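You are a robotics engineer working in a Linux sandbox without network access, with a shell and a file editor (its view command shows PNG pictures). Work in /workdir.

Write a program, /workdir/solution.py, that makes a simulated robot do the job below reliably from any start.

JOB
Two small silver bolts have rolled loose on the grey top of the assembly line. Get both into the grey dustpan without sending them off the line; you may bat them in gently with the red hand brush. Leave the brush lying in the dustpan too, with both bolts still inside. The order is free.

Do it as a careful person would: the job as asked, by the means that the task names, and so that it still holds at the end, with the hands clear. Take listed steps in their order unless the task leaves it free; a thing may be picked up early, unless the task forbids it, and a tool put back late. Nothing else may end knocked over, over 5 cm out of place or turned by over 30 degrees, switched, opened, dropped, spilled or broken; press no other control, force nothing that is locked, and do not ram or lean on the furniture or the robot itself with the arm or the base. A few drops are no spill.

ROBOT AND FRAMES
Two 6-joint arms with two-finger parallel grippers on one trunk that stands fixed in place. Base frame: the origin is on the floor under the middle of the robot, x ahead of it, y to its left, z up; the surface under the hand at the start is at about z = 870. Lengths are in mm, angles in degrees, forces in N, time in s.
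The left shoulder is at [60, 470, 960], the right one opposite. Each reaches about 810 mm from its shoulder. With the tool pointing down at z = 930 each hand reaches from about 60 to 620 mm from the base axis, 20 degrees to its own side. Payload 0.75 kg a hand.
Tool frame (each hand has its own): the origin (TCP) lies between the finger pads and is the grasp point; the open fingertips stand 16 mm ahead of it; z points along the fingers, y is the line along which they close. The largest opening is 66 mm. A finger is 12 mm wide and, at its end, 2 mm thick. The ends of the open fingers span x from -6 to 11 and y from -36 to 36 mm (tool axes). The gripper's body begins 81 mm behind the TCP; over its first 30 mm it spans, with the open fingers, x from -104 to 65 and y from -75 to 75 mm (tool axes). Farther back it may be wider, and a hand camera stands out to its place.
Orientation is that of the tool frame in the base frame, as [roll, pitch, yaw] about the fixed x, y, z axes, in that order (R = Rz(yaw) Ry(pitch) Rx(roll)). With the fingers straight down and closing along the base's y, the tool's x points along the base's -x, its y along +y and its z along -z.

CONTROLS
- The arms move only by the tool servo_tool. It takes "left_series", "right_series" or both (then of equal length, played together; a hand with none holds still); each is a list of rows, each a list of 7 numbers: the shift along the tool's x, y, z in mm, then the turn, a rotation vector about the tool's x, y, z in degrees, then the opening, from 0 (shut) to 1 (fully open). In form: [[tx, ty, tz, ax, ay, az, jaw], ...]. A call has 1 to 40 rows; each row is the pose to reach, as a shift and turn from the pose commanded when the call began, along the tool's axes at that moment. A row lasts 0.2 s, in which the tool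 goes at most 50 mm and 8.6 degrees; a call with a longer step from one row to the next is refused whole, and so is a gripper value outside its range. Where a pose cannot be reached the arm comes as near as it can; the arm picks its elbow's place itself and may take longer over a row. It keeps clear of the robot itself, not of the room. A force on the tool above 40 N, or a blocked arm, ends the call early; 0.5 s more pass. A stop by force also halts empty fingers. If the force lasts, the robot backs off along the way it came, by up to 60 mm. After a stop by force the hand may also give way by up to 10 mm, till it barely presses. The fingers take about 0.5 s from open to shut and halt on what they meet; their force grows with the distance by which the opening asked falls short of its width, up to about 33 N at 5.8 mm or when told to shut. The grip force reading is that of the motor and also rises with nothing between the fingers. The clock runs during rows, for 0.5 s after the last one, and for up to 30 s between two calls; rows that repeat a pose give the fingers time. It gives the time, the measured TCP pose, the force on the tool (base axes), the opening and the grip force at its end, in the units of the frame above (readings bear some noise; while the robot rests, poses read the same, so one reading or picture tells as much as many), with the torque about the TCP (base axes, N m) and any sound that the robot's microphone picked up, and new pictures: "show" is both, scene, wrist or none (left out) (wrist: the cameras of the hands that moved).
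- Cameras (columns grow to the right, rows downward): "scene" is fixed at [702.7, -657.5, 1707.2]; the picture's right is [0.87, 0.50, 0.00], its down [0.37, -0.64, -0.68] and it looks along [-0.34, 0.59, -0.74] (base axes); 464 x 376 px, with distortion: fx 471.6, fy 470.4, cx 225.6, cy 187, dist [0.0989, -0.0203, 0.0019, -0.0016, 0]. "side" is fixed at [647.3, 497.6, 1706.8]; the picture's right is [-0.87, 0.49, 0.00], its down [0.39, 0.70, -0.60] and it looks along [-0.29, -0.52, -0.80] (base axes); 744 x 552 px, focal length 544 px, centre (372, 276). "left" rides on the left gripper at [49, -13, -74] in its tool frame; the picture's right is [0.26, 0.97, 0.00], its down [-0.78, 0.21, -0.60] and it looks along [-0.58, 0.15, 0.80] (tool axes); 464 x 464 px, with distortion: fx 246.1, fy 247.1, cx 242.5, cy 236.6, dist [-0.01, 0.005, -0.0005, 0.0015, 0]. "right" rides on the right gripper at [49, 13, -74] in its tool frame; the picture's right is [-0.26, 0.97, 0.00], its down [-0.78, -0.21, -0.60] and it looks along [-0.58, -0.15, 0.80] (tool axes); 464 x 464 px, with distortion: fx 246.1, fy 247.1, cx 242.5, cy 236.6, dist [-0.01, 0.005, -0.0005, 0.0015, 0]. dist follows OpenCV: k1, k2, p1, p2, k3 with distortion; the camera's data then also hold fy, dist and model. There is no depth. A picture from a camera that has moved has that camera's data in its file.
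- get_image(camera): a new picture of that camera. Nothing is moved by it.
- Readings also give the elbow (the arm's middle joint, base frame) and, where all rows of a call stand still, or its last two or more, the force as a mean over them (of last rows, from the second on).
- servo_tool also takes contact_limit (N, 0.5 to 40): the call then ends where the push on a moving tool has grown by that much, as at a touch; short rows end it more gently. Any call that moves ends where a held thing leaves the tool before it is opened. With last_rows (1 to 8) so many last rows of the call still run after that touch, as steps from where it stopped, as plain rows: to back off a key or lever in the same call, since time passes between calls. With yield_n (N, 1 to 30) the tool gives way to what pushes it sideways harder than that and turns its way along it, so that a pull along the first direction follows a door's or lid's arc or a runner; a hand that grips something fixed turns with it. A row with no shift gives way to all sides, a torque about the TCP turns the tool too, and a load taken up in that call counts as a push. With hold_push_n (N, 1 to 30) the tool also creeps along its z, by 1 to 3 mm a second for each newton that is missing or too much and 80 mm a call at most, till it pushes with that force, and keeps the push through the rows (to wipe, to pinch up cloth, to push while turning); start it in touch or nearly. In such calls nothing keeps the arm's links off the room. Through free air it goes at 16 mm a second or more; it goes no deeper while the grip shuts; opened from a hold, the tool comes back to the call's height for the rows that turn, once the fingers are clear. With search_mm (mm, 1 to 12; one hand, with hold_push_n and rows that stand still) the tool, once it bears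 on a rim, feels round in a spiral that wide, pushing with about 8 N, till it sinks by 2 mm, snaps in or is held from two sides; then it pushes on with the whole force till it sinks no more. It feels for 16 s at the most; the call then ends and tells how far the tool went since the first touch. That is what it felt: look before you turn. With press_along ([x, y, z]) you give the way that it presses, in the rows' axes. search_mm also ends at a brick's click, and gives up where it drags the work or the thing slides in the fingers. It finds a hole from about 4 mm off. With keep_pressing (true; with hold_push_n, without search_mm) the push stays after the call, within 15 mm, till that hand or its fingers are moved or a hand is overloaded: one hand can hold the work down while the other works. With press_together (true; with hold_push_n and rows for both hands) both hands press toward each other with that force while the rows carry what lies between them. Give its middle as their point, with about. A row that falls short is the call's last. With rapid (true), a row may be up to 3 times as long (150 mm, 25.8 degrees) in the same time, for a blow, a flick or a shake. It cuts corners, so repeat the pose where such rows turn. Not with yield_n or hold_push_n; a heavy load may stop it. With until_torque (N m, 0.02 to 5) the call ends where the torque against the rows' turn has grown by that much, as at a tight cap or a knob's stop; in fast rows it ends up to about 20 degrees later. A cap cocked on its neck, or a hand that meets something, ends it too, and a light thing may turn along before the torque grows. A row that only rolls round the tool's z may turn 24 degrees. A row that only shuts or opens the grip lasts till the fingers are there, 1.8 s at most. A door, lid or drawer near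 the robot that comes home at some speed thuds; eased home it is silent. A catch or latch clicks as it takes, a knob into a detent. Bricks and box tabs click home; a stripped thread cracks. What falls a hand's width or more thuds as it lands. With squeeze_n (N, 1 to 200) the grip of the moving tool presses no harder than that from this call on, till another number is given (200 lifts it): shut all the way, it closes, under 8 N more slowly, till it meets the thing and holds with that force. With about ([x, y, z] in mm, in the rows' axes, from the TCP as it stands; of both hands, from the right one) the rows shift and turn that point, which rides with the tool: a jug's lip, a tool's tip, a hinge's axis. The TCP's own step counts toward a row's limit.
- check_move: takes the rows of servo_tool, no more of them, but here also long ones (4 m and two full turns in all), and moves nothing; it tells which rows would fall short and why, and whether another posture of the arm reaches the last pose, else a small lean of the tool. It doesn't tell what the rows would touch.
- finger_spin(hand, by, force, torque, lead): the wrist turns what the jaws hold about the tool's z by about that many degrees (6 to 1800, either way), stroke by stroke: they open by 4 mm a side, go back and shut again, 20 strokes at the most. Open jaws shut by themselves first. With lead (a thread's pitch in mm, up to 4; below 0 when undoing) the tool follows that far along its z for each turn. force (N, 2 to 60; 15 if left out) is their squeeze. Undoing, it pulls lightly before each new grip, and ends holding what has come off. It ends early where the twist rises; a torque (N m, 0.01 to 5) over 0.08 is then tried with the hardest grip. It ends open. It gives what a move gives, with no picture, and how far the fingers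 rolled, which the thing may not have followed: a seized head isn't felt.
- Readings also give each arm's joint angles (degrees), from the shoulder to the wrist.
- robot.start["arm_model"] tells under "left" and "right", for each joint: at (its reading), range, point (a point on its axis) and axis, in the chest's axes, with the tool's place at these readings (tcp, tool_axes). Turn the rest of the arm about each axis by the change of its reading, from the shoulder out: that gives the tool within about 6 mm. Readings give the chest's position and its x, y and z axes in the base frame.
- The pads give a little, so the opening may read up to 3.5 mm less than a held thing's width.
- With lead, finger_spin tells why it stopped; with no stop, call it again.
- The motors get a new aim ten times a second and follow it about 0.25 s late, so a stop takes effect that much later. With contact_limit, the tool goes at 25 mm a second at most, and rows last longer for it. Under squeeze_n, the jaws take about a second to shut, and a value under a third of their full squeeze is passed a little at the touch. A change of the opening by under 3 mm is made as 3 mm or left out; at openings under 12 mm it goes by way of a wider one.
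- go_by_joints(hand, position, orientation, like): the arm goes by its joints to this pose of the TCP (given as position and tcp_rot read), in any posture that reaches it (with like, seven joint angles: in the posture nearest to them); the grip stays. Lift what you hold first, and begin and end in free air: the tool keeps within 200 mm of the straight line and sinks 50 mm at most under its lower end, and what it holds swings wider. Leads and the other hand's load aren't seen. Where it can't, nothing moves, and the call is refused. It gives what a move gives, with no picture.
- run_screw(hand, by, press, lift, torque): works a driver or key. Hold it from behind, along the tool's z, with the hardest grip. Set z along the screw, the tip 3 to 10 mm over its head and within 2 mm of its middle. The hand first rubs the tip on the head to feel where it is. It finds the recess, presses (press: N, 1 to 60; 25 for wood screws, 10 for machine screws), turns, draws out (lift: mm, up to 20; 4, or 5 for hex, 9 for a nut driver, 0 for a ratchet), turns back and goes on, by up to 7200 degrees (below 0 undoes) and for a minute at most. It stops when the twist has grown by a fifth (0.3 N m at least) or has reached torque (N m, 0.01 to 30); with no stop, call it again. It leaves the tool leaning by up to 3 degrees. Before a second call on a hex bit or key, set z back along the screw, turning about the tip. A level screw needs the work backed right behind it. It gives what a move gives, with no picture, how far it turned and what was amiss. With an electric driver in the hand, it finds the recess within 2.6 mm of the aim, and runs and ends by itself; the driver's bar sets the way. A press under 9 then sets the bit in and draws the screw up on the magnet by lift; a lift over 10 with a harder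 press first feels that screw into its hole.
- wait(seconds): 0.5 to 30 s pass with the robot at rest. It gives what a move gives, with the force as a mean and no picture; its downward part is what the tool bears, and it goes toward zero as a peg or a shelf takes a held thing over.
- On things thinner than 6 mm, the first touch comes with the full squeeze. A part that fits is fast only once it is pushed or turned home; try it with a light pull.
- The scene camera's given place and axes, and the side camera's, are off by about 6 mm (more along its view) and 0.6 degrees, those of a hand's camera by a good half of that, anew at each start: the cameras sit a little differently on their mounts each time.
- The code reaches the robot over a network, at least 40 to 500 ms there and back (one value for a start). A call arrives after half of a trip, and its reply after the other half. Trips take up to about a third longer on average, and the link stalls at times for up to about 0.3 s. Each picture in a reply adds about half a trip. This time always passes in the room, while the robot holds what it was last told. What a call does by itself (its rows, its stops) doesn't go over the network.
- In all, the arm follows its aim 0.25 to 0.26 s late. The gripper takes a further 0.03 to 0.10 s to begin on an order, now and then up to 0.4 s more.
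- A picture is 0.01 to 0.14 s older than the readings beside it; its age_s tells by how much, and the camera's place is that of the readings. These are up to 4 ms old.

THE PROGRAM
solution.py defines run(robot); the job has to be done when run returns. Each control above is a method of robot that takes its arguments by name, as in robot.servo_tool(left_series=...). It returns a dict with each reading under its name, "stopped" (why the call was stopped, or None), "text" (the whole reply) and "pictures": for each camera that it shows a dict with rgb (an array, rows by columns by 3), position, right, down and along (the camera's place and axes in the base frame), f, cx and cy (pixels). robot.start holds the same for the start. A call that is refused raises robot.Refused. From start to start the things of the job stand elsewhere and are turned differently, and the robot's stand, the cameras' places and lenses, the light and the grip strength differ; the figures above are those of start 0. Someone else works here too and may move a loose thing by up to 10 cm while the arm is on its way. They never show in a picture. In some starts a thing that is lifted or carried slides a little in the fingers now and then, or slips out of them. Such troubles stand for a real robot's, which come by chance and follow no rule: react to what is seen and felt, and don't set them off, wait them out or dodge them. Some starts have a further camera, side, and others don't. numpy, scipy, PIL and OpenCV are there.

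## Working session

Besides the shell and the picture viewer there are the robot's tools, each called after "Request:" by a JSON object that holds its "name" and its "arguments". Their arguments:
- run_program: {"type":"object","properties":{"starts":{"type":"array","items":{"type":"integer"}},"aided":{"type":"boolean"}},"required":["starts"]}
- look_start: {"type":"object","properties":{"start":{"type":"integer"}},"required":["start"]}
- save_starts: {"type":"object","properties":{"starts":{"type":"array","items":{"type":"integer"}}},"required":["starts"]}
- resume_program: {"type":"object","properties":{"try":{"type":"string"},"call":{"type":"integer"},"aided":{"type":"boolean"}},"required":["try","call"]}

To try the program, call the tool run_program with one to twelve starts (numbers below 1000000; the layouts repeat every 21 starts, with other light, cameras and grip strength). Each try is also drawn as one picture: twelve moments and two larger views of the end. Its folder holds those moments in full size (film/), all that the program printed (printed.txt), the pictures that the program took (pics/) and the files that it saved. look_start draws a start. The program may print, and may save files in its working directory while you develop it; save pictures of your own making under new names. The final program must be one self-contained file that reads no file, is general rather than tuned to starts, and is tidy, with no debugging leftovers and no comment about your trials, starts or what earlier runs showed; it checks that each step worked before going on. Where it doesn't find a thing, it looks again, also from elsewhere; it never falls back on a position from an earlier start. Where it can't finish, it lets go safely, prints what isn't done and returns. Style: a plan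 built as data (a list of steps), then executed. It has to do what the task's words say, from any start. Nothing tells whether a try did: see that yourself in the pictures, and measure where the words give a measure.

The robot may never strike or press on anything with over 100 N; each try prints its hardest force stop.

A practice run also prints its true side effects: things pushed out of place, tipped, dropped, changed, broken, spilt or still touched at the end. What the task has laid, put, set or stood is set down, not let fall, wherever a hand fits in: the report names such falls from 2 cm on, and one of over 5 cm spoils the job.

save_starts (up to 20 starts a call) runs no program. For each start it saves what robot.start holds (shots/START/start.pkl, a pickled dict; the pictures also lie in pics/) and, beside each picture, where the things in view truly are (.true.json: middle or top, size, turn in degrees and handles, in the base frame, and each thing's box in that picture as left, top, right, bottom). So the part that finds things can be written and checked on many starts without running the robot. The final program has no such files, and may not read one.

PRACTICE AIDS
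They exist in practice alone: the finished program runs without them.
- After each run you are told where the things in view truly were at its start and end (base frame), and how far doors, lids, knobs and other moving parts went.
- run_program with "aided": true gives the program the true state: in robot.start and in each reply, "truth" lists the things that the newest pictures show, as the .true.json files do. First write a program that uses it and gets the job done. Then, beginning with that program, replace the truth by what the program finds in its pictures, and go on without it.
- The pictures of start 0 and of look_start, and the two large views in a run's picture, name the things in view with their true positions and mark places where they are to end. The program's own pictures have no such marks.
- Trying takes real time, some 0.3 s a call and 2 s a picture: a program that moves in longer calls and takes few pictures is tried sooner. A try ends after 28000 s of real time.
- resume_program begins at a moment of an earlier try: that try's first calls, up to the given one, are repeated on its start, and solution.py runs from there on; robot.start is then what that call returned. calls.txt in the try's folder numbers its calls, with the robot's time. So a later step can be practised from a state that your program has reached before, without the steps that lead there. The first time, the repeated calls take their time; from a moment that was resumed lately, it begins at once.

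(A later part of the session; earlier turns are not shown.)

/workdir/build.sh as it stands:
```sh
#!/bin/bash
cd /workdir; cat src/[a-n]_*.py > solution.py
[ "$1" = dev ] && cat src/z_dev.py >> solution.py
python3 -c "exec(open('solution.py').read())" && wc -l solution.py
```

```bash
cd /workdir && cat src/g_scene.py src/h_plans.py
```

```text
# --------------------------------------------------------------- the scene

CELL = 3.0
MAP = top_grid(CELL)
CLUTTER_HEIGHT = 100.0


class Scene:
    """What is known of the line and of the things on it."""

    def __init__(self):
        self.pan = None
        self.brush = None
        self.bolts = []
        self.bare_votes = np.zeros(MAP.shape[:2])
        self.other_votes = np.zeros(MAP.shape[:2])
        self.near, self.far = 200.0, 720.0      # the line's edges

    def on_line(self, points):
        return (points[..., 0] > self.near) & (points[..., 0] < self.far)

    def in_pan(self, points, margin=0.0):
        """Whether each point lies over the pan's floor."""
        x, y, _ = carry(invert(self.pan), points).T
        return (x > PAN_BACK + margin) & (x < PAN_LIP - margin) & (abs(y) < PAN_SIDE - margin)

    def stowed_bolts(self):
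        return [bolt for bolt in self.bolts if self.in_pan(bolt[:3, 3])]

    def loose_bolts(self):
        return [bolt for bolt in self.bolts if not self.in_pan(bolt[:3, 3])]

    def brush_stowed(self):
        if self.brush is None:
            return False
        head = carry(self.brush, [(x, 0, BRUSH_AXIS) for x in (0, 35, 70)])
        return self.in_pan(head, 5).all() and head[:, 2].max() < TOP + BRUSH_AXIS + 20

    def move_pan(self, pose):
        """The pan has been seen at this pose; what lies in it is expected to have gone along."""
        change = pose @ invert(self.pan)
        self.bolts = self.loose_bolts() + [change @ bolt for bolt in self.stowed_bolts()]
        self.pan = pose

    def study(self, view):
        """Take in the line and the bolts from a picture; pan and brush are taken as known."""
        lip_lines = [box((x,), (-PAN_SIDE, PAN_SIDE), (0, 5)) for x in (PAN_LIP, PAN_FRONT)]
        hidden = view.silhouette(PAN_WALLS + lip_lines, self.pan, 4)
        if self.brush is not None:
            hidden |= view.silhouette(BRUSH_PARTS, self.brush, 5)
        self.map_top(view, hidden | view.silhouette([PAN_BASE], self.pan, 4))
        found = find_bolts(view, hidden, self.on_line)

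        def ruled_out(bolt):
            points = carry(bolt, box((-24, 0, 24), (-16, 0, 16), (5,)))
            covered, shows = view.sample(hidden, points)
            return (shows & (covered < 0.01)).all() and np.linalg.norm(bolt[:3, 3] - view.pose[:3, 3]) < 350

        self.bolts = found + [bolt for bolt in self.bolts
                              if not ruled_out(bolt) and all(apart(bolt, other) > 22 for other in found)]
        return found

    def map_top(self, view, hidden):
        """Vote on where the bare top lies, and place the line's edges by the votes."""
        grey, shows = view.sample(view.grey, MAP)
        green = view.sample(cv2.GaussianBlur(view.green, (0, 0), 2.0), MAP)[0]
        shows &= (view.sample(hidden, MAP)[0] < 0.01) & view.steep(MAP)
        sure = shows & (abs(MAP[..., 0] - self.pan[0, 3]) < 130)
        if sure.sum() < 1500:
            return
        bare = (abs(grey - np.median(grey[sure])) < 0.45) & (abs(green - np.median(green[sure])) < 0.022)
        self.bare_votes += shows & bare
        self.other_votes += shows & ~bare
        profile = self.bare_votes.sum(1) - 0.7 * self.other_votes.sum(1)
        rows, middle = MAP[:, 0, 0], int((self.pan[0, 3] - MAP[0, 0, 0]) / CELL)
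        self.far = rows[middle + np.cumsum(profile[middle:]).argmax()]
        self.near = rows[middle - np.cumsum(profile[middle::-1]).argmax()]


class Room:
    """The heights of what stands on the line, to keep the hands clear of it."""

    def __init__(self, scene, brush=True, without_bolt=None):
        clutter = (scene.other_votes > 2 * scene.bare_votes) & scene.on_line(MAP)
        for pose, middle, half in ((scene.pan, -42, (215, 160)), (scene.brush, 0, (180, 65))):
            if pose is not None:
                local = carry(invert(on_top(*pose[:2, 3], yaw_of(pose)) @ shift(middle)), MAP)
                clutter &= (abs(local[..., :2]) > half).any(-1)
        self.heights = CLUTTER_HEIGHT * ndimage.binary_opening(clutter, np.ones((15, 15))).astype(np.float32)
        self.heights[MAP[..., 0] > scene.far + 5] = 1000
        self.widened = {}
        if scene.pan is not None:
            self.add(PAN_WALLS, scene.pan)
        if brush and scene.brush is not None:
            self.add(BRUSH_PARTS, scene.brush)
        for bolt in scene.bolts:
            if bolt is not without_bolt:
                self.add(BOLT_PARTS, bolt)

    def add(self, parts, pose):
        for part in parts:
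            corners = carry(pose, part)
            outline = cv2.convexHull(np.round((corners - MAP[0, 0])[:, 1::-1] / CELL * 16).astype(np.int32))
            layer = cv2.fillConvexPoly(np.zeros_like(self.heights), outline, corners[:, 2].max() - TOP, shift=4)
            self.heights = np.maximum(self.heights, layer)

    def clears(self, points, margin, grounded=0):
        """Whether the points keep the margin; the first so many may touch the top or the pan's floor."""
        if margin not in self.widened:
            size = 2 * int(margin / CELL) + 1
            self.widened[margin] = cv2.dilate(self.heights, cv2.getStructuringElement(cv2.MORPH_ELLIPSE, (size, size)))
        cells = np.clip(np.round((points - MAP[0, 0])[:, :2] / CELL).astype(int), 0, np.subtract(MAP.shape[:2], 1))
        free = points[:, 2] - TOP - margin
        free[:grounded] = np.maximum(free[:grounded], 8.0)
        return (free >= self.widened[margin][cells[:, 0], cells[:, 1]]).all()

    def crowding(self, points, grounded):
        """A cost for the nearness of other things; infinite where the points would hit them."""
        cost = np.inf
        for margin, price in ((2, 60), (4, 35), (7, 15), (10, 6), (13, 0)):
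            if not self.clears(points, margin, grounded):
                break
            cost = price
        return cost


# ---------------------------------------------------------------- planning

Grasp = namedtuple("Grasp", "pose opening")
BOLT_GRIP = np.array([3.2, 0.0, 12.0])      # where a bolt's middle lies between the pads
BRUSH_BALANCE = 35.0                        # where the brush balances along its length
LEANS = (-30, -20, -10, 0, 8, 16, 24, 30, 35, 40, 44, 47, 50, 52)
BRUSH_DOTS, BOLT_DOTS = dots(BRUSH_PARTS), dots(BOLT_PARTS)


@functools.lru_cache(maxsize=None)
def hand_dots(sign, opening):
    """Points on a hand, those of the fingers first, and how many these are."""
    fingers = dots(finger_parts(opening), 5.0)
    return np.vstack([fingers, dots(body_parts(sign), 10.0)]), len(fingers)


def hand_crowding(room, arm, grasp):
    points, fingers = hand_dots(arm.sign, round(grasp.opening / 2) * 2)
    return room.crowding(carry(grasp.pose, points), fingers)


def cheapest(options, surcharge):
    """Of (cost, item) pairs, the one whose cost is least with its surcharge; (inf, None) if none will do."""
    best = np.inf, None
    for cost, item in sorted(options, key=lambda option: option[0]):
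        if cost >= best[0]:
            break
        total = cost + surcharge(item)
        if total < best[0]:
            best = total, item
    return best


def within_reach(arm, options):
    if not options:
        return []
    poses = np.array([grasp.pose for _, grasp in options])
    reached, joints = arm.reaches(poses), arm.joints_for(poses)
    strain = (0.1 * abs(joints[:, 3]) + 0.06 * abs(joints[:, 5]) + 0.05 * abs(joints[:, 5] - arm.joints[5])
              + 0.6 * np.maximum(40 - joints[:, 2], 0))
    return [(cost + extra, grasp) for (cost, grasp), extra, fine in zip(options, strain, reached) if fine]


def standing(hand, x, y, height, points):
    """The hand with its bolt grip over (x, y) and the lowest of the points at that height."""
    grip = carry(hand, BOLT_GRIP)
    return shift(x - grip[0], y - grip[1], TOP + height - carry(hand, points)[:, 2].min()) @ hand


def plan_bolt_grasp(scene, arm, bolt):
    """Across the shank if that can be done, else end to end or askew."""
    floor = PAN_FLOOR if abs(carry(invert(scene.pan), bolt[:3, 3]) - (23, 0, 0)).max() < 110 else 0.0
    options = []
    for angle, lean, roll, spare in itertools.product(np.arange(0, 360, 7.5), LEANS, (-7, 0, 7), (24, 14)):
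        skew = abs(wrap(angle, 180))
        opening = 32 * np.sin(np.radians(skew)) + 13 * np.cos(np.radians(skew)) + spare
        pose = standing(hand_turn(yaw_of(bolt) + angle, lean, roll), *bolt[:2, 3], floor, finger_parts(opening)[roll > 0])
        cost = np.interp(skew, (0, 15, 30, 60, 78, 90), (0, 3, 18, 75, 45, 35))
        options.append((cost + 0.3 * abs(lean) + 2 * abs(roll) + 1.5 * (24 - spare), Grasp(pose, opening)))
    room = Room(scene, without_bolt=bolt)
    return cheapest(within_reach(arm, options), lambda grasp: hand_crowding(room, arm, grasp))


def plan_bolt_release(scene, arm, brush_place, taken):
    """Deep in the pan, away from the other bolt and from where the brush is to go."""
    room = Room(scene)
    keep_off = [(bolt[:3, 3], 48) for bolt in scene.stowed_bolts()]
    if brush_place is not None:
        keep_off += [(point, 52) for point in carry(brush_place, [(x, 0, 0) for x in range(0, 131, 10)])]
    lowest = np.vstack([FINGERTIP, arm.load])
    level = np.degrees(np.arctan2(-taken.pose[2, 0], -taken.pose[2, 2]))
    options = []
    for x, y in itertools.product(range(-50, 51, 10), range(-90, 91, 10)):
        spot = carry(scene.pan, (x, y, 0))
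        lack = max([0] + [distance - np.linalg.norm((spot - other)[:2]) for other, distance in keep_off])
        spot_cost = 2 * lack + 0.1 * (x + 50) + 0.8 * max(x - 15, 0)
        for heading, lean in itertools.product(range(-90, 91, 15), LEANS[3:]):
            pose = standing(hand_turn(arm.bearing(spot) + heading, lean), *spot[:2], PAN_FLOOR + 2, lowest)
            options += [(spot_cost + 0.1 * lean + 0.35 * abs(lean - level) + 2.5 * drop,
                         Grasp(shift(z=drop) @ pose, min(arm.width + 16, OPEN))) for drop in (0, 8)]
    return cheapest(within_reach(arm, options), lambda grasp: hand_crowding(room, arm, grasp))


def brush_grasps(arm, brush):
    """Across the head of an upright brush, or across the handle of any."""
    options = []
    for x, flip, lean, roll in itertools.product((-110, -85, -60, -35, 20, 35, 50, 65, 80, 95, 110), (0, 180),
                                                 LEANS, (-40, -30, -20, -10, 0, 10, 20, 30, 40)):
        if x > 0 and (abs(brush[2, 2]) < 0.9 or abs(roll) > 10):
            continue
        point = carry(brush, (x, 0, 56 if x > 0 else 61.7 - x / 21))
        hand = hand_turn(yaw_of(brush) + flip, lean, roll)
        pose = shift(*(point - carry(hand, (2, 0, 0)))) @ hand
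        pose[2, 3] += max(TOP + PAN_FLOOR + 2 - carry(pose, np.vstack(finger_parts(OPEN)))[:, 2].min(), 0)
        if np.linalg.norm(pose[:3, 3] - point) < 9:
            cost = 0.6 * abs(x - BRUSH_BALANCE) + 0.25 * abs(lean) + (2.5 if x > 0 else 0.6) * abs(roll)
            options.append((cost, Grasp(pose, OPEN if x > 0 else 54.0)))
    return within_reach(arm, options)


def brush_places(scene, room, rest):
    """Costs and poses of the brush in the pan: its head on the floor, its middle near the pan's."""
    shape = carry(rest, BRUSH_DOTS)
    foot = carry(rest, np.vstack(BRISTLES + BRUSH_HEAD))
    places = []
    for yaw, x, y in itertools.product(range(0, 360, 12), range(-48, 61, 12), range(-72, 73, 12)):
        pose = scene.pan @ shift(x, y, PAN_FLOOR) @ turn("z", yaw)
        if scene.in_pan(carry(pose, foot)).all():
            end = np.array([x - 23, y]) - 142 * turn("z", yaw)[:2, 0]
            overhang = max((abs(end) - (107, PAN_SIDE)).max(), 0)
            cost = 0.3 * np.hypot(x - 10, y) + 0.2 * overhang + room.crowding(carry(pose, shape), len(shape))
            places.append((cost, pose @ rest))
    return [place for place in places if place[0] < np.inf]


def rest_of(brush):
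    """The way of lying on a level floor that is nearest to the brush's present one."""
    return max(BRUSH_RESTS, key=lambda rest: rest[2, :3] @ brush[2, :3])


def plan_brush_release(room, arm, places, held, opening):
    """The best pose of a hand that holds the brush like this, to leave it at one of the places."""
    options = [(cost + 15 * (1 + pose[2, 2]), Grasp(pose, opening))
               for cost, pose in ((cost, place @ invert(held)) for cost, place in places)]
    return cheapest(within_reach(arm, options), lambda grasp: hand_crowding(room, arm, grasp))


def plan_brush(scene, arm):
    """The cheapest grasp of the brush from which it can be laid in the pan: cost, grasp and place."""
    room, beside = Room(scene, brush=False), Room(scene)
    places = brush_places(scene, room, rest_of(scene.brush))

    def release_for(grasp):
        return plan_brush_release(room, arm, places, invert(grasp.pose) @ scene.brush, grasp.opening)

    def surcharge(grasp):
        points, fingers = hand_dots(arm.sign, OPEN)
        crowding = hand_crowding(room, arm, grasp) + beside.crowding(carry(grasp.pose, points[fingers:]), 0) / 2
        return crowding if crowding == np.inf else crowding + release_for(grasp)[0]

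    cost, grasp = cheapest(brush_grasps(arm, scene.brush), surcharge)
    return cost, grasp, grasp and release_for(grasp)[1].pose @ invert(grasp.pose) @ scene.brush
```

```bash
cd /workdir && cat src/i_job.py src/z_dev.py
```

```text
# ----------------------------------------------------------------- the job

# Ways to look at a spot: the side to come from, the hand's spin, its least lean and its distance.
PAN_VIEWS = ((0, 0, 10, 240), (25, 80, 15, 200), (0, 0, 35, 170), (-25, -80, 15, 200))


class Job:
    def __init__(self, robot):
        self.left, self.right = Arm(robot, "left"), Arm(robot, "right")
        self.arms = self.left, self.right
        self.scene = Scene()
        self.brush_place = None     # where the brush is to lie, in the pan's frame
        self.taken = None           # the grasp by which the held thing was taken

    # -------------------------------------------------------------- moving

    def hand_points(self, arm):
        points = hand_dots(arm.sign, round(max(arm.opening, arm.width) / 2) * 2)[0]
        return points if arm.load is None else np.vstack([points, arm.load])

    def lifted(self, arm, pose, level):
        """The pose, raised till the hand and its load are that far over the top."""
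        return arm.raised(pose, max(TOP + level - carry(pose, self.hand_points(arm))[:, 2].min(), 0))

    def travel(self, arm, goal):
        """Up, across and down to the goal, by the lowest way that is clear."""
        room, points = Room(self.scene), self.hand_points(arm)
        pace = 1.0 if arm.load is None else 0.7
        for margin, level in itertools.product((14, 3), (45, 70, 85, 100, 125, 160, 200)):
            stops = [self.lifted(arm, pose, level) for pose in (arm.pose, goal)]
            way = np.linspace(*(arm.joints_for(stop) for stop in stops), 40)
            if all(room.clears(carry(arm.pose_at(joints), points), margin) for joints in way):
                break
        for stop in stops + [goal]:
            if abs(change_of(invert(arm.pose) @ stop)).max() > 6:
                arm.move(stop, pace)

    def touch_down(self, arm, pose):
        """Lower the fingers till they bear on what lies under them."""
        arm.settle(arm.raised(pose, 12), 2.5)
        arm.move(shift(z=-2) @ pose, touching=True)
        for depth in (7, 12, 17):
            before = arm.pose[2, 3]
            arm.move(shift(z=-depth) @ pose, touching=True)
            if before - arm.pose[2, 3] < 2.5:
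                return
        raise Setback("the fingers found no ground")

    def park(self, arm):
        home = shift(290, -450 * arm.sign, 1140) @ hand_turn(0)
        if np.linalg.norm((arm.pose - home)[:3, 3]) > 60:
            self.travel(arm, home)

    def use(self, arm):
        """Give the line to this arm."""
        self.park(self.left if arm is self.right else self.right)
        if not arm.calibrated:
            self.calibrate(arm)

    def recover(self):
        """After a setback: let go of nothing, lift the hands clear and take stock of their loads."""
        for arm in self.arms:
            if arm.load is None and arm.opening == 0:
                arm.grip(min(arm.width + 16, OPEN))
            if carry(arm.pose, self.hand_points(arm))[:, 2].min() < TOP + 100:
                arm.move(self.lifted(arm, arm.pose, 110), 0.7, touching=True)
            if arm.width < 4:
                arm.load = None
            arm.align()

    # ------------------------------------------------------------- looking

    def look_at(self, arm, point, side=0, spin=0, least_lean=10, distance=220):
        """Point the fingers at a spot of the top, as steeply as the reach allows, and take a picture."""
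        room, spot = Room(self.scene), shift(point[0], point[1], TOP)
        if arm.load is None:
            arm.opening = OPEN
        options = [(lean + 20 * (1 - share) + back / 10, Grasp(
            spot @ hand_turn(arm.bearing(point) + share * side, lean) @ turn("z", spin) @ shift(15, 0, -distance - back),
            arm.opening)) for lean in range(least_lean, 61, 4) for share in (1, 0.5, 0) for back in (0, 50, 100)]
        points = self.hand_points(arm)
        best = cheapest([option for option in options if arm.reaches(option[1].pose)],
                        lambda grasp: 0 if room.clears(carry(grasp.pose, points), 25) else np.inf)[1]
        if best is None:
            raise Setback(f"the {arm.side} hand has no way to look there")
        self.travel(arm, best.pose)
        return arm.look()

    def calibrate(self, arm):
        """Measure the arm's offsets from several views of the pan."""
        scene, views, records = self.scene, [], []
        for y in (0, 200, -150, 400):
            if scene.pan is None:
                sighting = find_pan(self.look_at(arm, (540, -arm.sign * y), distance=260))
                scene.pan = sighting and sighting.pose
        if scene.pan is None:
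            raise Setback("the dustpan was not found")
        for way in PAN_VIEWS:
            view = self.look_at(arm, carry(scene.pan, (20, 0, 0)), *way)
            views.append(view)
            sighting = find_pan(view, scene.pan)
            if sighting:
                records.append((view, sighting))
                if apart(sighting.pose, scene.pan) > 40:
                    scene.pan = sighting.pose
        arm.measure_mount(views)
        while len(records) >= 3:
            pan, misfits = arm.measure_offsets(records, scene.pan)
            if misfits.max() < 5:
                scene.pan, arm.calibrated = pan, True
                for view in views:
                    self.observe(arm.place_view(view, view.joints, view.camera))
                return
            del records[misfits.argmax()]
        scene.pan = None
        raise Setback(f"the {arm.side} hand's views of the dustpan do not agree")

    def see_pan(self, view):
        """Whether the picture bears out the pan's pose; a good sighting also refines it."""
        sighting = find_pan_near(view, self.scene.pan)
        if sighting and len(sighting.points) > 55:
            self.scene.pan = sighting.pose
        return bool(sighting) and apart(sighting.pose, self.scene.pan) < 8

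    def observe(self, view):
        """Bring the scene up to date with a picture of an empty hand."""
        scene, brush = self.scene, find_brush(view)
        if scene.brush is not None and brush_share(view, scene.brush) > 0.5 and brush_match(view, scene.brush) < 0.15:
            scene.brush = None
        if brush is not None and (scene.brush is None or brush_share(view, brush) > 0.7):
            scene.brush = brush
        scene.study(view)

    def locate_pan(self, arm, way=PAN_VIEWS[0]):
        """Look at the pan and find it anew, wherever it now lies; give the picture."""
        for way in (way,) + PAN_VIEWS[1::2]:
            view = self.look_at(arm, carry(self.scene.pan, (10, 0, 0)), *way)
            brush = find_brush(view) if arm.load is None else None
            sighting = find_pan(view if brush is None else view.without(BRUSH_PARTS, brush), self.scene.pan)
            if sighting:
                self.scene.move_pan(sighting.pose)
                return view
        raise Setback("the dustpan was not found again")

    def inspect_pan(self, arm, satisfied):
        """Look into the pan from one side after another, till it shows what is hoped for."""
        for way in (PAN_VIEWS[0],) + PAN_VIEWS[1::2]:
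            self.observe(self.locate_pan(arm, way))
            if satisfied():
                return

    def search(self, found, arms):
        """Look along the line, then again from other sides, till something is found."""
        scene = self.scene
        for (y, spin), arm, share in itertools.product(((250, 0), (130, 70), (480, 0), (330, -70)), arms, (0.5, 0.84, 0.2)):
            if found():
                return
            self.use(arm)
            point = scene.near + share * (scene.far - scene.near), -arm.sign * y
            self.observe(self.look_at(arm, point, -arm.bearing(point), spin))

    # ----------------------------------------------------------- the bolts

    def nearest_arm(self, pose):
        return min(self.arms, key=lambda arm: np.linalg.norm(pose[:2, 3] - arm.shoulder[:2]))

    def over(self, arm, pose, level):
        """A place above the pose from which the hand's camera sees where the fingers are to go."""
        return self.lifted(arm, shift(*(-70 * pose[:2, 2])) @ pose, level)

    def follow_bolt(self, view, bolt):
        self.observe(view)
        near = [other for other in self.scene.loose_bolts() if apart(other, bolt) < 40]
        if not near:
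            raise Setback("the bolt is no longer where it was seen")
        return min(near, key=lambda other: apart(other, bolt))

    def take_bolt(self):
        scene = self.scene
        self.search(scene.loose_bolts, self.arms)
        if not scene.loose_bolts():
            raise Setback("no loose bolt was found")
        bolt = min(scene.loose_bolts(), key=lambda bolt: plan_bolt_grasp(scene, self.nearest_arm(bolt), bolt)[0])
        arm = self.nearest_arm(bolt)
        self.use(arm)
        bolt = self.follow_bolt(self.look_at(arm, bolt[:3, 3], distance=140), bolt)
        grasp = plan_bolt_grasp(scene, arm, bolt)[1]
        if grasp:
            self.travel(arm, self.over(arm, grasp.pose, 70))
            bolt = self.follow_bolt(arm.look(), bolt)
            grasp = plan_bolt_grasp(scene, arm, bolt)[1]
        if not grasp:
            raise Setback("the fingers cannot get at the bolt")
        arm.opening = grasp.opening
        self.travel(arm, self.lifted(arm, grasp.pose, 30))
        self.touch_down(arm, grasp.pose)
        arm.grip(0)
        if not 4 < arm.width < 38:
            raise Setback("the fingers missed the bolt")
        scene.bolts = [other for other in scene.bolts if other is not bolt]
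        arm.load, self.taken = carry(invert(grasp.pose) @ bolt, BOLT_DOTS), grasp
        return arm

    def stow_bolt(self):
        scene = self.scene
        arm = self.loaded_arm() or self.take_bolt()

        def plan():
            place = None if self.brush_place is None else scene.pan @ self.brush_place
            release = plan_bolt_release(scene, arm, place, self.taken)[1]
            if not release:
                raise Setback("no place for the bolt is within reach")
            return release

        release, pan = plan(), scene.pan
        self.travel(arm, self.over(arm, release.pose, 70))
        if not self.see_pan(arm.look()):
            self.locate_pan(arm)
        if abs(change_of(invert(pan) @ scene.pan)).max() > 2:
            release = plan()
        count = len(scene.stowed_bolts())
        self.let_go(arm, release, 0)
        scene.bolts.append(on_top(*carry(release.pose, BOLT_GRIP)[:2], yaw_of(release.pose)))
        self.travel(arm, self.lifted(arm, arm.pose, 70))
        scene.bolts.pop()
        self.inspect_pan(arm, lambda: len(scene.stowed_bolts()) > count)

    def loaded_arm(self):
        return next((arm for arm in self.arms if arm.load is not None), None)

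    def let_go(self, arm, release, press):
        """Lower the load to its place, that much further, and open the fingers."""
        self.travel(arm, arm.raised(release.pose, 25))
        arm.settle(arm.raised(release.pose, 8), 3.0, 0.7)
        if arm.width < 4:
            raise Setback("the load slipped out of the fingers")
        arm.move(shift(z=-press) @ release.pose, touching=True)
        arm.load = None
        arm.grip(release.opening)

    # ----------------------------------------------------------- the brush

    def sight_brush(self):
        """Find the brush, and see all of it with the arm that is to take it."""
        scene = self.scene
        if scene.brush is None:
            self.search(lambda: scene.brush is not None, self.arms[::-1])
        for spin in (0, 60, -60, 0):
            if scene.brush is None:
                break
            arm = self.nearest_arm(scene.brush)
            self.use(arm)
            view = self.look_at(arm, carry(scene.brush, (0, 0, BRUSH_AXIS)), 0, spin, distance=270)
            self.observe(view)
            if scene.brush is not None and brush_share(view, scene.brush) > 0.7 and brush_match(view, scene.brush) > 0.75:
                return arm
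        raise Setback("the brush was not found")

    def reserve_brush_place(self):
        arm = self.sight_brush()
        place = plan_brush(self.scene, arm)[2]
        self.brush_place = None if place is None else invert(self.scene.pan) @ place

    def take_brush(self):
        scene = self.scene
        arm = self.sight_brush()
        if scene.brush_stowed():
            return None
        grasp = plan_brush(scene, arm)[1]
        if not grasp:
            raise Setback("the brush cannot be brought to the pan")
        self.travel(arm, self.over(arm, grasp.pose, 110))
        view = arm.look()
        seen = fit_brush(view, scene.brush, (4, 4, 0, 0, 0, 1.5))[1]
        if brush_match(view, seen) < 0.7 or apart(seen, scene.brush) > 15:
            self.observe(view)
            raise Setback("the brush is no longer where it was seen")
        grasp = grasp._replace(pose=seen @ invert(scene.brush) @ grasp.pose)
        scene.brush, arm.opening = seen, grasp.opening
        self.travel(arm, arm.raised(grasp.pose, 45))
        arm.settle(arm.raised(grasp.pose, 25), 3.0)
        arm.settle(grasp.pose, 3.0)
        arm.grip(0)
        if not 15 < arm.width < 45:
            raise Setback("the fingers missed the brush")
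        self.held = invert(grasp.pose) @ seen
        arm.load, scene.brush, self.taken = carry(self.held, BRUSH_DOTS), None, grasp
        return arm

    def check_grip(self, arm):
        """See how the brush sits in the fingers now; give the picture without it."""
        view, hand = arm.look(), arm.pose
        fits = [fit_brush(view, hand @ turn("y", droop) @ self.held, (5, 0, 4, 0, 4, 0), hand) for droop in (0, -20, 20)]
        pose = max(fits, key=lambda fit: fit[0])[1]
        if arm.width < 15 or brush_match(view, pose) < 0.6:
            raise Setback("the brush has slipped")
        self.held = invert(hand) @ pose
        arm.load = carry(self.held, BRUSH_DOTS)
        return view.without(BRUSH_PARTS, pose)

    def stow_brush(self):
        scene = self.scene
        arm = self.loaded_arm() or self.take_brush()
        if arm is None:
            return
        rest = rest_of(self.taken.pose @ self.held)

        def plan():
            room = Room(scene)
            release = plan_brush_release(room, arm, brush_places(scene, room, rest), self.held, self.taken.opening)[1]
            if not release:
                raise Setback("no place for the brush is within reach")
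            return release

        arm.move(self.lifted(arm, arm.pose, 30), 0.7)
        self.check_grip(arm)
        self.travel(arm, self.lifted(arm, plan().pose, 70))
        if not self.see_pan(self.check_grip(arm)):
            self.locate_pan(arm)
        release = plan()
        self.let_go(arm, release, 3)
        scene.brush = release.pose @ self.held
        arm.move(self.lifted(arm, arm.pose, 110), 0.7, touching=True)
        self.inspect_pan(arm, lambda: scene.brush_stowed() and len(scene.stowed_bolts()) >= 2)


Step = namedtuple("Step", "name action done")


def make_plan(job):
    scene = job.scene
    return [
        Step("measure the right arm", lambda: job.use(job.right), lambda: job.right.calibrated),
        Step("choose the brush's place", job.reserve_brush_place, lambda: job.brush_place is not None),
        Step("measure the left arm", lambda: job.use(job.left), lambda: job.left.calibrated),
        Step("put the first bolt in the dustpan", job.stow_bolt, lambda: len(scene.stowed_bolts()) >= 1),
        Step("put the second bolt in the dustpan", job.stow_bolt, lambda: len(scene.stowed_bolts()) >= 2),
        Step("lay the brush in the dustpan", job.stow_brush, scene.brush_stowed),
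    ]


def run(robot):
    job = Job(robot)
    job.recover()
    plan = make_plan(job)
    for step in plan:
        for _ in range(4):
            if step.done():
                break
            try:
                step.action()
            except Setback as setback:
                print(f"{step.name}: {setback}")
                job.recover()
    for arm in job.arms:
        job.park(arm)
    print("not done:", [step.name for step in plan if not step.done()])


# ---- development wrapper
import pickle, time, traceback, sys
_run = run
_LOG, _TXT, _ST = [], open("dev.txt", "w"), {}
np.set_printoptions(suppress=True, precision=1, linewidth=200)
def _p(*a):
    print(f"[{_ST.get('n',0)} {_ST.get('t',0):.0f}]", *a, file=_TXT, flush=True)
def _f(T):
    return "None" if T is None else f"({T[0,3]:.1f},{T[1,3]:.1f},{T[2,3]-TOP:.1f} y{yaw_of(T):.1f} up{T[2,2]:.2f})"
class _Proxy:
    def __init__(s, robot): s._r = robot; s.start = robot.start; s.Refused = robot.Refused
    def __getattr__(s, name):
        def call(**kw):
            r = getattr(s._r, name)(**kw); _ST['n'] = _ST.get('n', 0) + 1; _ST['t'] = r.get('time_s', _ST.get('t', 0))
            if name == 'get_image':
                _ST['pic'] = r['pictures'][kw['camera']]; _ST['truth'] = r.get('truth')
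            if r.get('stopped') or 'short' in r['text'] or 'reach' in r['text'] or 'sound' in r['text']: _p('TEXT', r['text'][:330].replace('\n', ' | '))
            return r
        return call
def _wrap(owner, name, show):
    old = owner[name] if isinstance(owner, dict) else getattr(owner, name)
    def new(*a, **k):
        r = old(*a, **k)
        try:
            o = show(r, *a, **k)
            if o: _p(name, o)
        except Exception: _p(name, 'LOGERR', traceback.format_exc())
        return r
    if isinstance(owner, dict): owner[name] = new
    else: setattr(owner, name, new)
def _look(v, arm):
    sc = _ST['job'].scene
    _LOG.append(dict(n=_ST['n'], side=arm.side, pic=_ST['pic'], truth=_ST['truth'], pose=v.pose.copy(), clear=np.packbits(v.clear), joints=v.joints, hand=arm.pose, width=arm.width,
                     cal=arm.calibrated, pan=sc.pan, brush=sc.brush, bolts=list(sc.bolts), edges=(sc.near, sc.far), caller=[f.name for f in traceback.extract_stack()[-7:-2]], held=getattr(_ST['job'], 'held', None) if arm.load is not None else None))
    return f"#{len(_LOG)-1} {arm.side} {_LOG[-1]['caller'][-2:]} lean {np.degrees(np.arccos(-arm.pose[2,2])):.0f}"
def _g(arm, g):
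    T = g.pose
    return f"{T[:3,3]-(0,0,TOP)} lean {np.degrees(np.arccos(-T[2,2])):.0f} roll {np.degrees(np.arcsin(T[2,1])):.0f} open {g.opening:.0f} q {arm.joints_for(T).round()}"
_wrap(Arm, 'look', _look)
_wrap(Arm, 'move', lambda r, a, goal, pace=1, touching=False: f"{a.side[0]} to {goal[:3,3]-(0,0,TOP)} err {(a.pose-goal)[:3,3]} rot {np.linalg.norm(change_of(invert(goal)@a.pose)[3:]):.1f} w {a.width} F {a.reading[a.side+'_force']}{' T' if touching else ''}")
_wrap(Arm, 'grip', lambda r, a, o: f"{a.side[0]} {o:.0f} -> {a.width} {a.reading[a.side+'_grasp_force']}")
_wrap(Arm, 'measure_offsets', lambda r, a, rec, pan: f"{a.side} off {a.offsets} cam {change_of(a.camera_error)} mount {a.mount} pan {_f(r[0])} misfit {r[1]} scores {[round(float(s.score),2) for v,s in rec]}")
_wrap(Scene, 'study', lambda r, s, v: f"found {[_f(b) for b in r]} known {len(s.stowed_bolts())}+{len(s.loose_bolts())} edges {s.near} {s.far} brush {_f(s.brush)} pan {_f(s.pan)}")
_wrap(Job, 'see_pan', lambda r, j, v: f"{r} {_f(j.scene.pan)}")
_wrap(Job, 'check_grip', lambda r, j, a: f"{change_of(invert(j.taken.pose) @ _ST['b0'] @ invert(j.held))} match {brush_match(_ST['v'], a.pose @ j.held):.2f}")
_wrap(Job, 'take_brush', lambda r, j: r and _ST.update(b0=j.taken.pose @ j.held))
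_wrap(Arm, 'place_view', lambda r, *a: _ST.update(v=r))
_G = globals()
_wrap(_G, 'find_pan_near', lambda r, v, e: r and f"{r.score:.2f} n{len(r.points)} {_f(r.pose)}" or 'none')
_wrap(_G, 'plan_bolt_grasp', lambda r, s, a, b: f"{_f(b)} cost {r[0]:.0f} " + (_g(a, r[1]) if r[1] else ''))
_wrap(_G, 'plan_bolt_release', lambda r, s, a, *x: f"cost {r[0]:.0f} " + (_g(a, r[1]) + f" in pan {carry(invert(s.pan) @ r[1].pose, BOLT_GRIP)}" if r[1] else ''))
_wrap(_G, 'plan_brush', lambda r, s, a: f"cost {r[0]:.0f} " + (_g(a, r[1]) + f" u {carry(invert(s.brush), r[1].pose[:3,3])[0]:.0f} place {_f(shift(z=TOP) @ invert(s.pan) @ r[2])}" if r[1] else ''))
_wrap(Job, 'let_go', lambda r, j, a, g, p: _g(a, g))
_wrap(Job, '__init__', lambda r, j, robot: _ST.update(job=j))
_wrap(Setback, '__init__', lambda r, e, m: 'SETBACK ' + m)
def run(robot):
    t = time.process_time()
    try: _run(_Proxy(robot))
    except Exception: traceback.print_exc(file=sys.stdout); _p(traceback.format_exc())
    pickle.dump(_LOG, open('log.pkl', 'wb'))
    print(f"calls {_ST.get('n')} pics {len(_LOG)} time {_ST.get('t')} cpu {time.process_time()-t:.0f}")
```

```bash
cd /workdir && ./build.sh dev && cat lib.py util.py
```

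```text
1390 solution.py
import glob,pickle,json,time,sys
for f in sorted(glob.glob('/workdir/src/[a-n]_*.py')): exec(compile(open(f).read(),f,'exec'))
from util import load,grid
np.set_printoptions(suppress=True,precision=1,linewidth=170)
def tpose(t):
    T=on_top(*t['centre'][:2],t['yaw'])
    return T@shift(41.8) if t['name']=='dustpan' else T
def named(th,n): return [t for t in th if t['name']==n]
def err(T,G): return np.r_[T[:2,3]-G[:2,3],wrap(yaw_of(T)-yaw_of(G))]
def pic(view):
    r=view.red; g=view.green; m=view.grey
    # invert channels
    G=m+2*g/3; R=G+r; B=3*m-G-R
    return np.clip(np.exp(np.dstack([B,G,R]))-10,0,255).astype(np.uint8)
def drawparts(im,view,parts,pose,col=(0,0,255),k=1):
    for o in view.outlines(parts,pose): cv2.polylines(im,[np.round(((o+.5)*k-.5)*16).astype(np.int32)],True,col,1,cv2.LINE_AA,4)
import pickle,json,numpy as np,cv2
def load(s):
    d=pickle.load(open(f'/workdir/shots/{s}/start.pkl','rb'))
    tr={c:json.load(open(f'/workdir/shots/{s}/pics/000_{c}.true.json'))['things'] for c in d['pictures']}
    return d,tr
def proj(p,P):
    P=np.atleast_2d(P)-p['position']
    z=P@p['along']; x=P@p['right']/z; y=P@p['down']/z
    k1,k2,p1,p2,k3=p.get('dist',np.zeros(5))
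    r=x*x+y*y; g=1+k1*r+k2*r*r+k3*r**3
    xd=x*g+2*p1*x*y+p2*(r+2*x*x); yd=y*g+p1*(r+2*y*y)+2*p2*x*y
    return np.c_[p['f']*xd+p['cx'],p.get('fy',p['f'])*yd+p['cy']]
def grid(ims,nc):
    h=max(i.shape[0] for i in ims); w=max(i.shape[1] for i in ims)
    ims=[cv2.copyMakeBorder(i,0,h-i.shape[0],0,w-i.shape[1],0) for i in ims]
    while len(ims)%nc: ims.append(ims[0]*0)
    return np.vstack([np.hstack(ims[i:i+nc]) for i in range(0,len(ims),nc)])
```

Request:
{"name": "run_program", "arguments": {"starts": [0], "aided": true}}

```text
start 0: the program ran to its end; ended at 356 s after 146 calls; force stops 3, the hardest at 40 N; side effects: bench brush is still touched; picture: runs/005_start0/film.png
truly, at the start (base frame, mm): terminal bolt middle [554.0, 283.0, 875.0], turned 167.0 degrees; dustpan middle [560.0, -15.0, 902.0], turned 85.0 degrees; terminal bolt middle [525.0, 202.0, 875.0], turned -139.0 degrees; hand brush middle [403.0, -360.0, 909.0], turned 47.0 degrees
truly, at the end (base frame, mm): terminal bolt middle [570.0, -4.0, 879.0], turned 128.0 degrees; dustpan middle [560.0, -15.0, 902.0], turned 85.0 degrees; terminal bolt middle [614.0, 37.0, 879.0], turned 143.0 degrees; hand brush middle [326.0, -453.0, 1088.0], turned -180.0 degrees; wired breaker chassis middle [336.0, -687.0, 915.0], turned -89.0 degrees; wired breaker chassis middle [514.0, -568.0, 915.0], turned -91.0 degrees; wired breaker chassis middle [518.0, -686.0, 915.0], turned -92.0 degrees; wired breaker chassis middle [337.0, -806.0, 915.0], turned -89.0 degrees
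put the second bolt in the dustpan: the left arm stopped: stopped in row 5 (left hand): the force on the tool passed its limit at 40 N (the readings are from after the stop); the commanded pose is now the measured one
lay the brush in the dustpan: the dustpan was not found again
lay the brush in the dustpan: the right arm stopped: stopped in row 5 (right hand): the force on the tool passed its limit at 40 N (the readings are from after the stop); the commanded pose is now the measured one
lay the brush in the dustpan: the right arm stopped: stopped in row 4 (right hand): the force on the tool passed its limit at 40 N (the readings are from after the stop); the commanded pose is now the measured one
lay the brush in the dustpan: the dustpan was not found again
not done: ['lay the brush in the dustpan']
calls 146 pics 35 time 356.0 cpu 45
```

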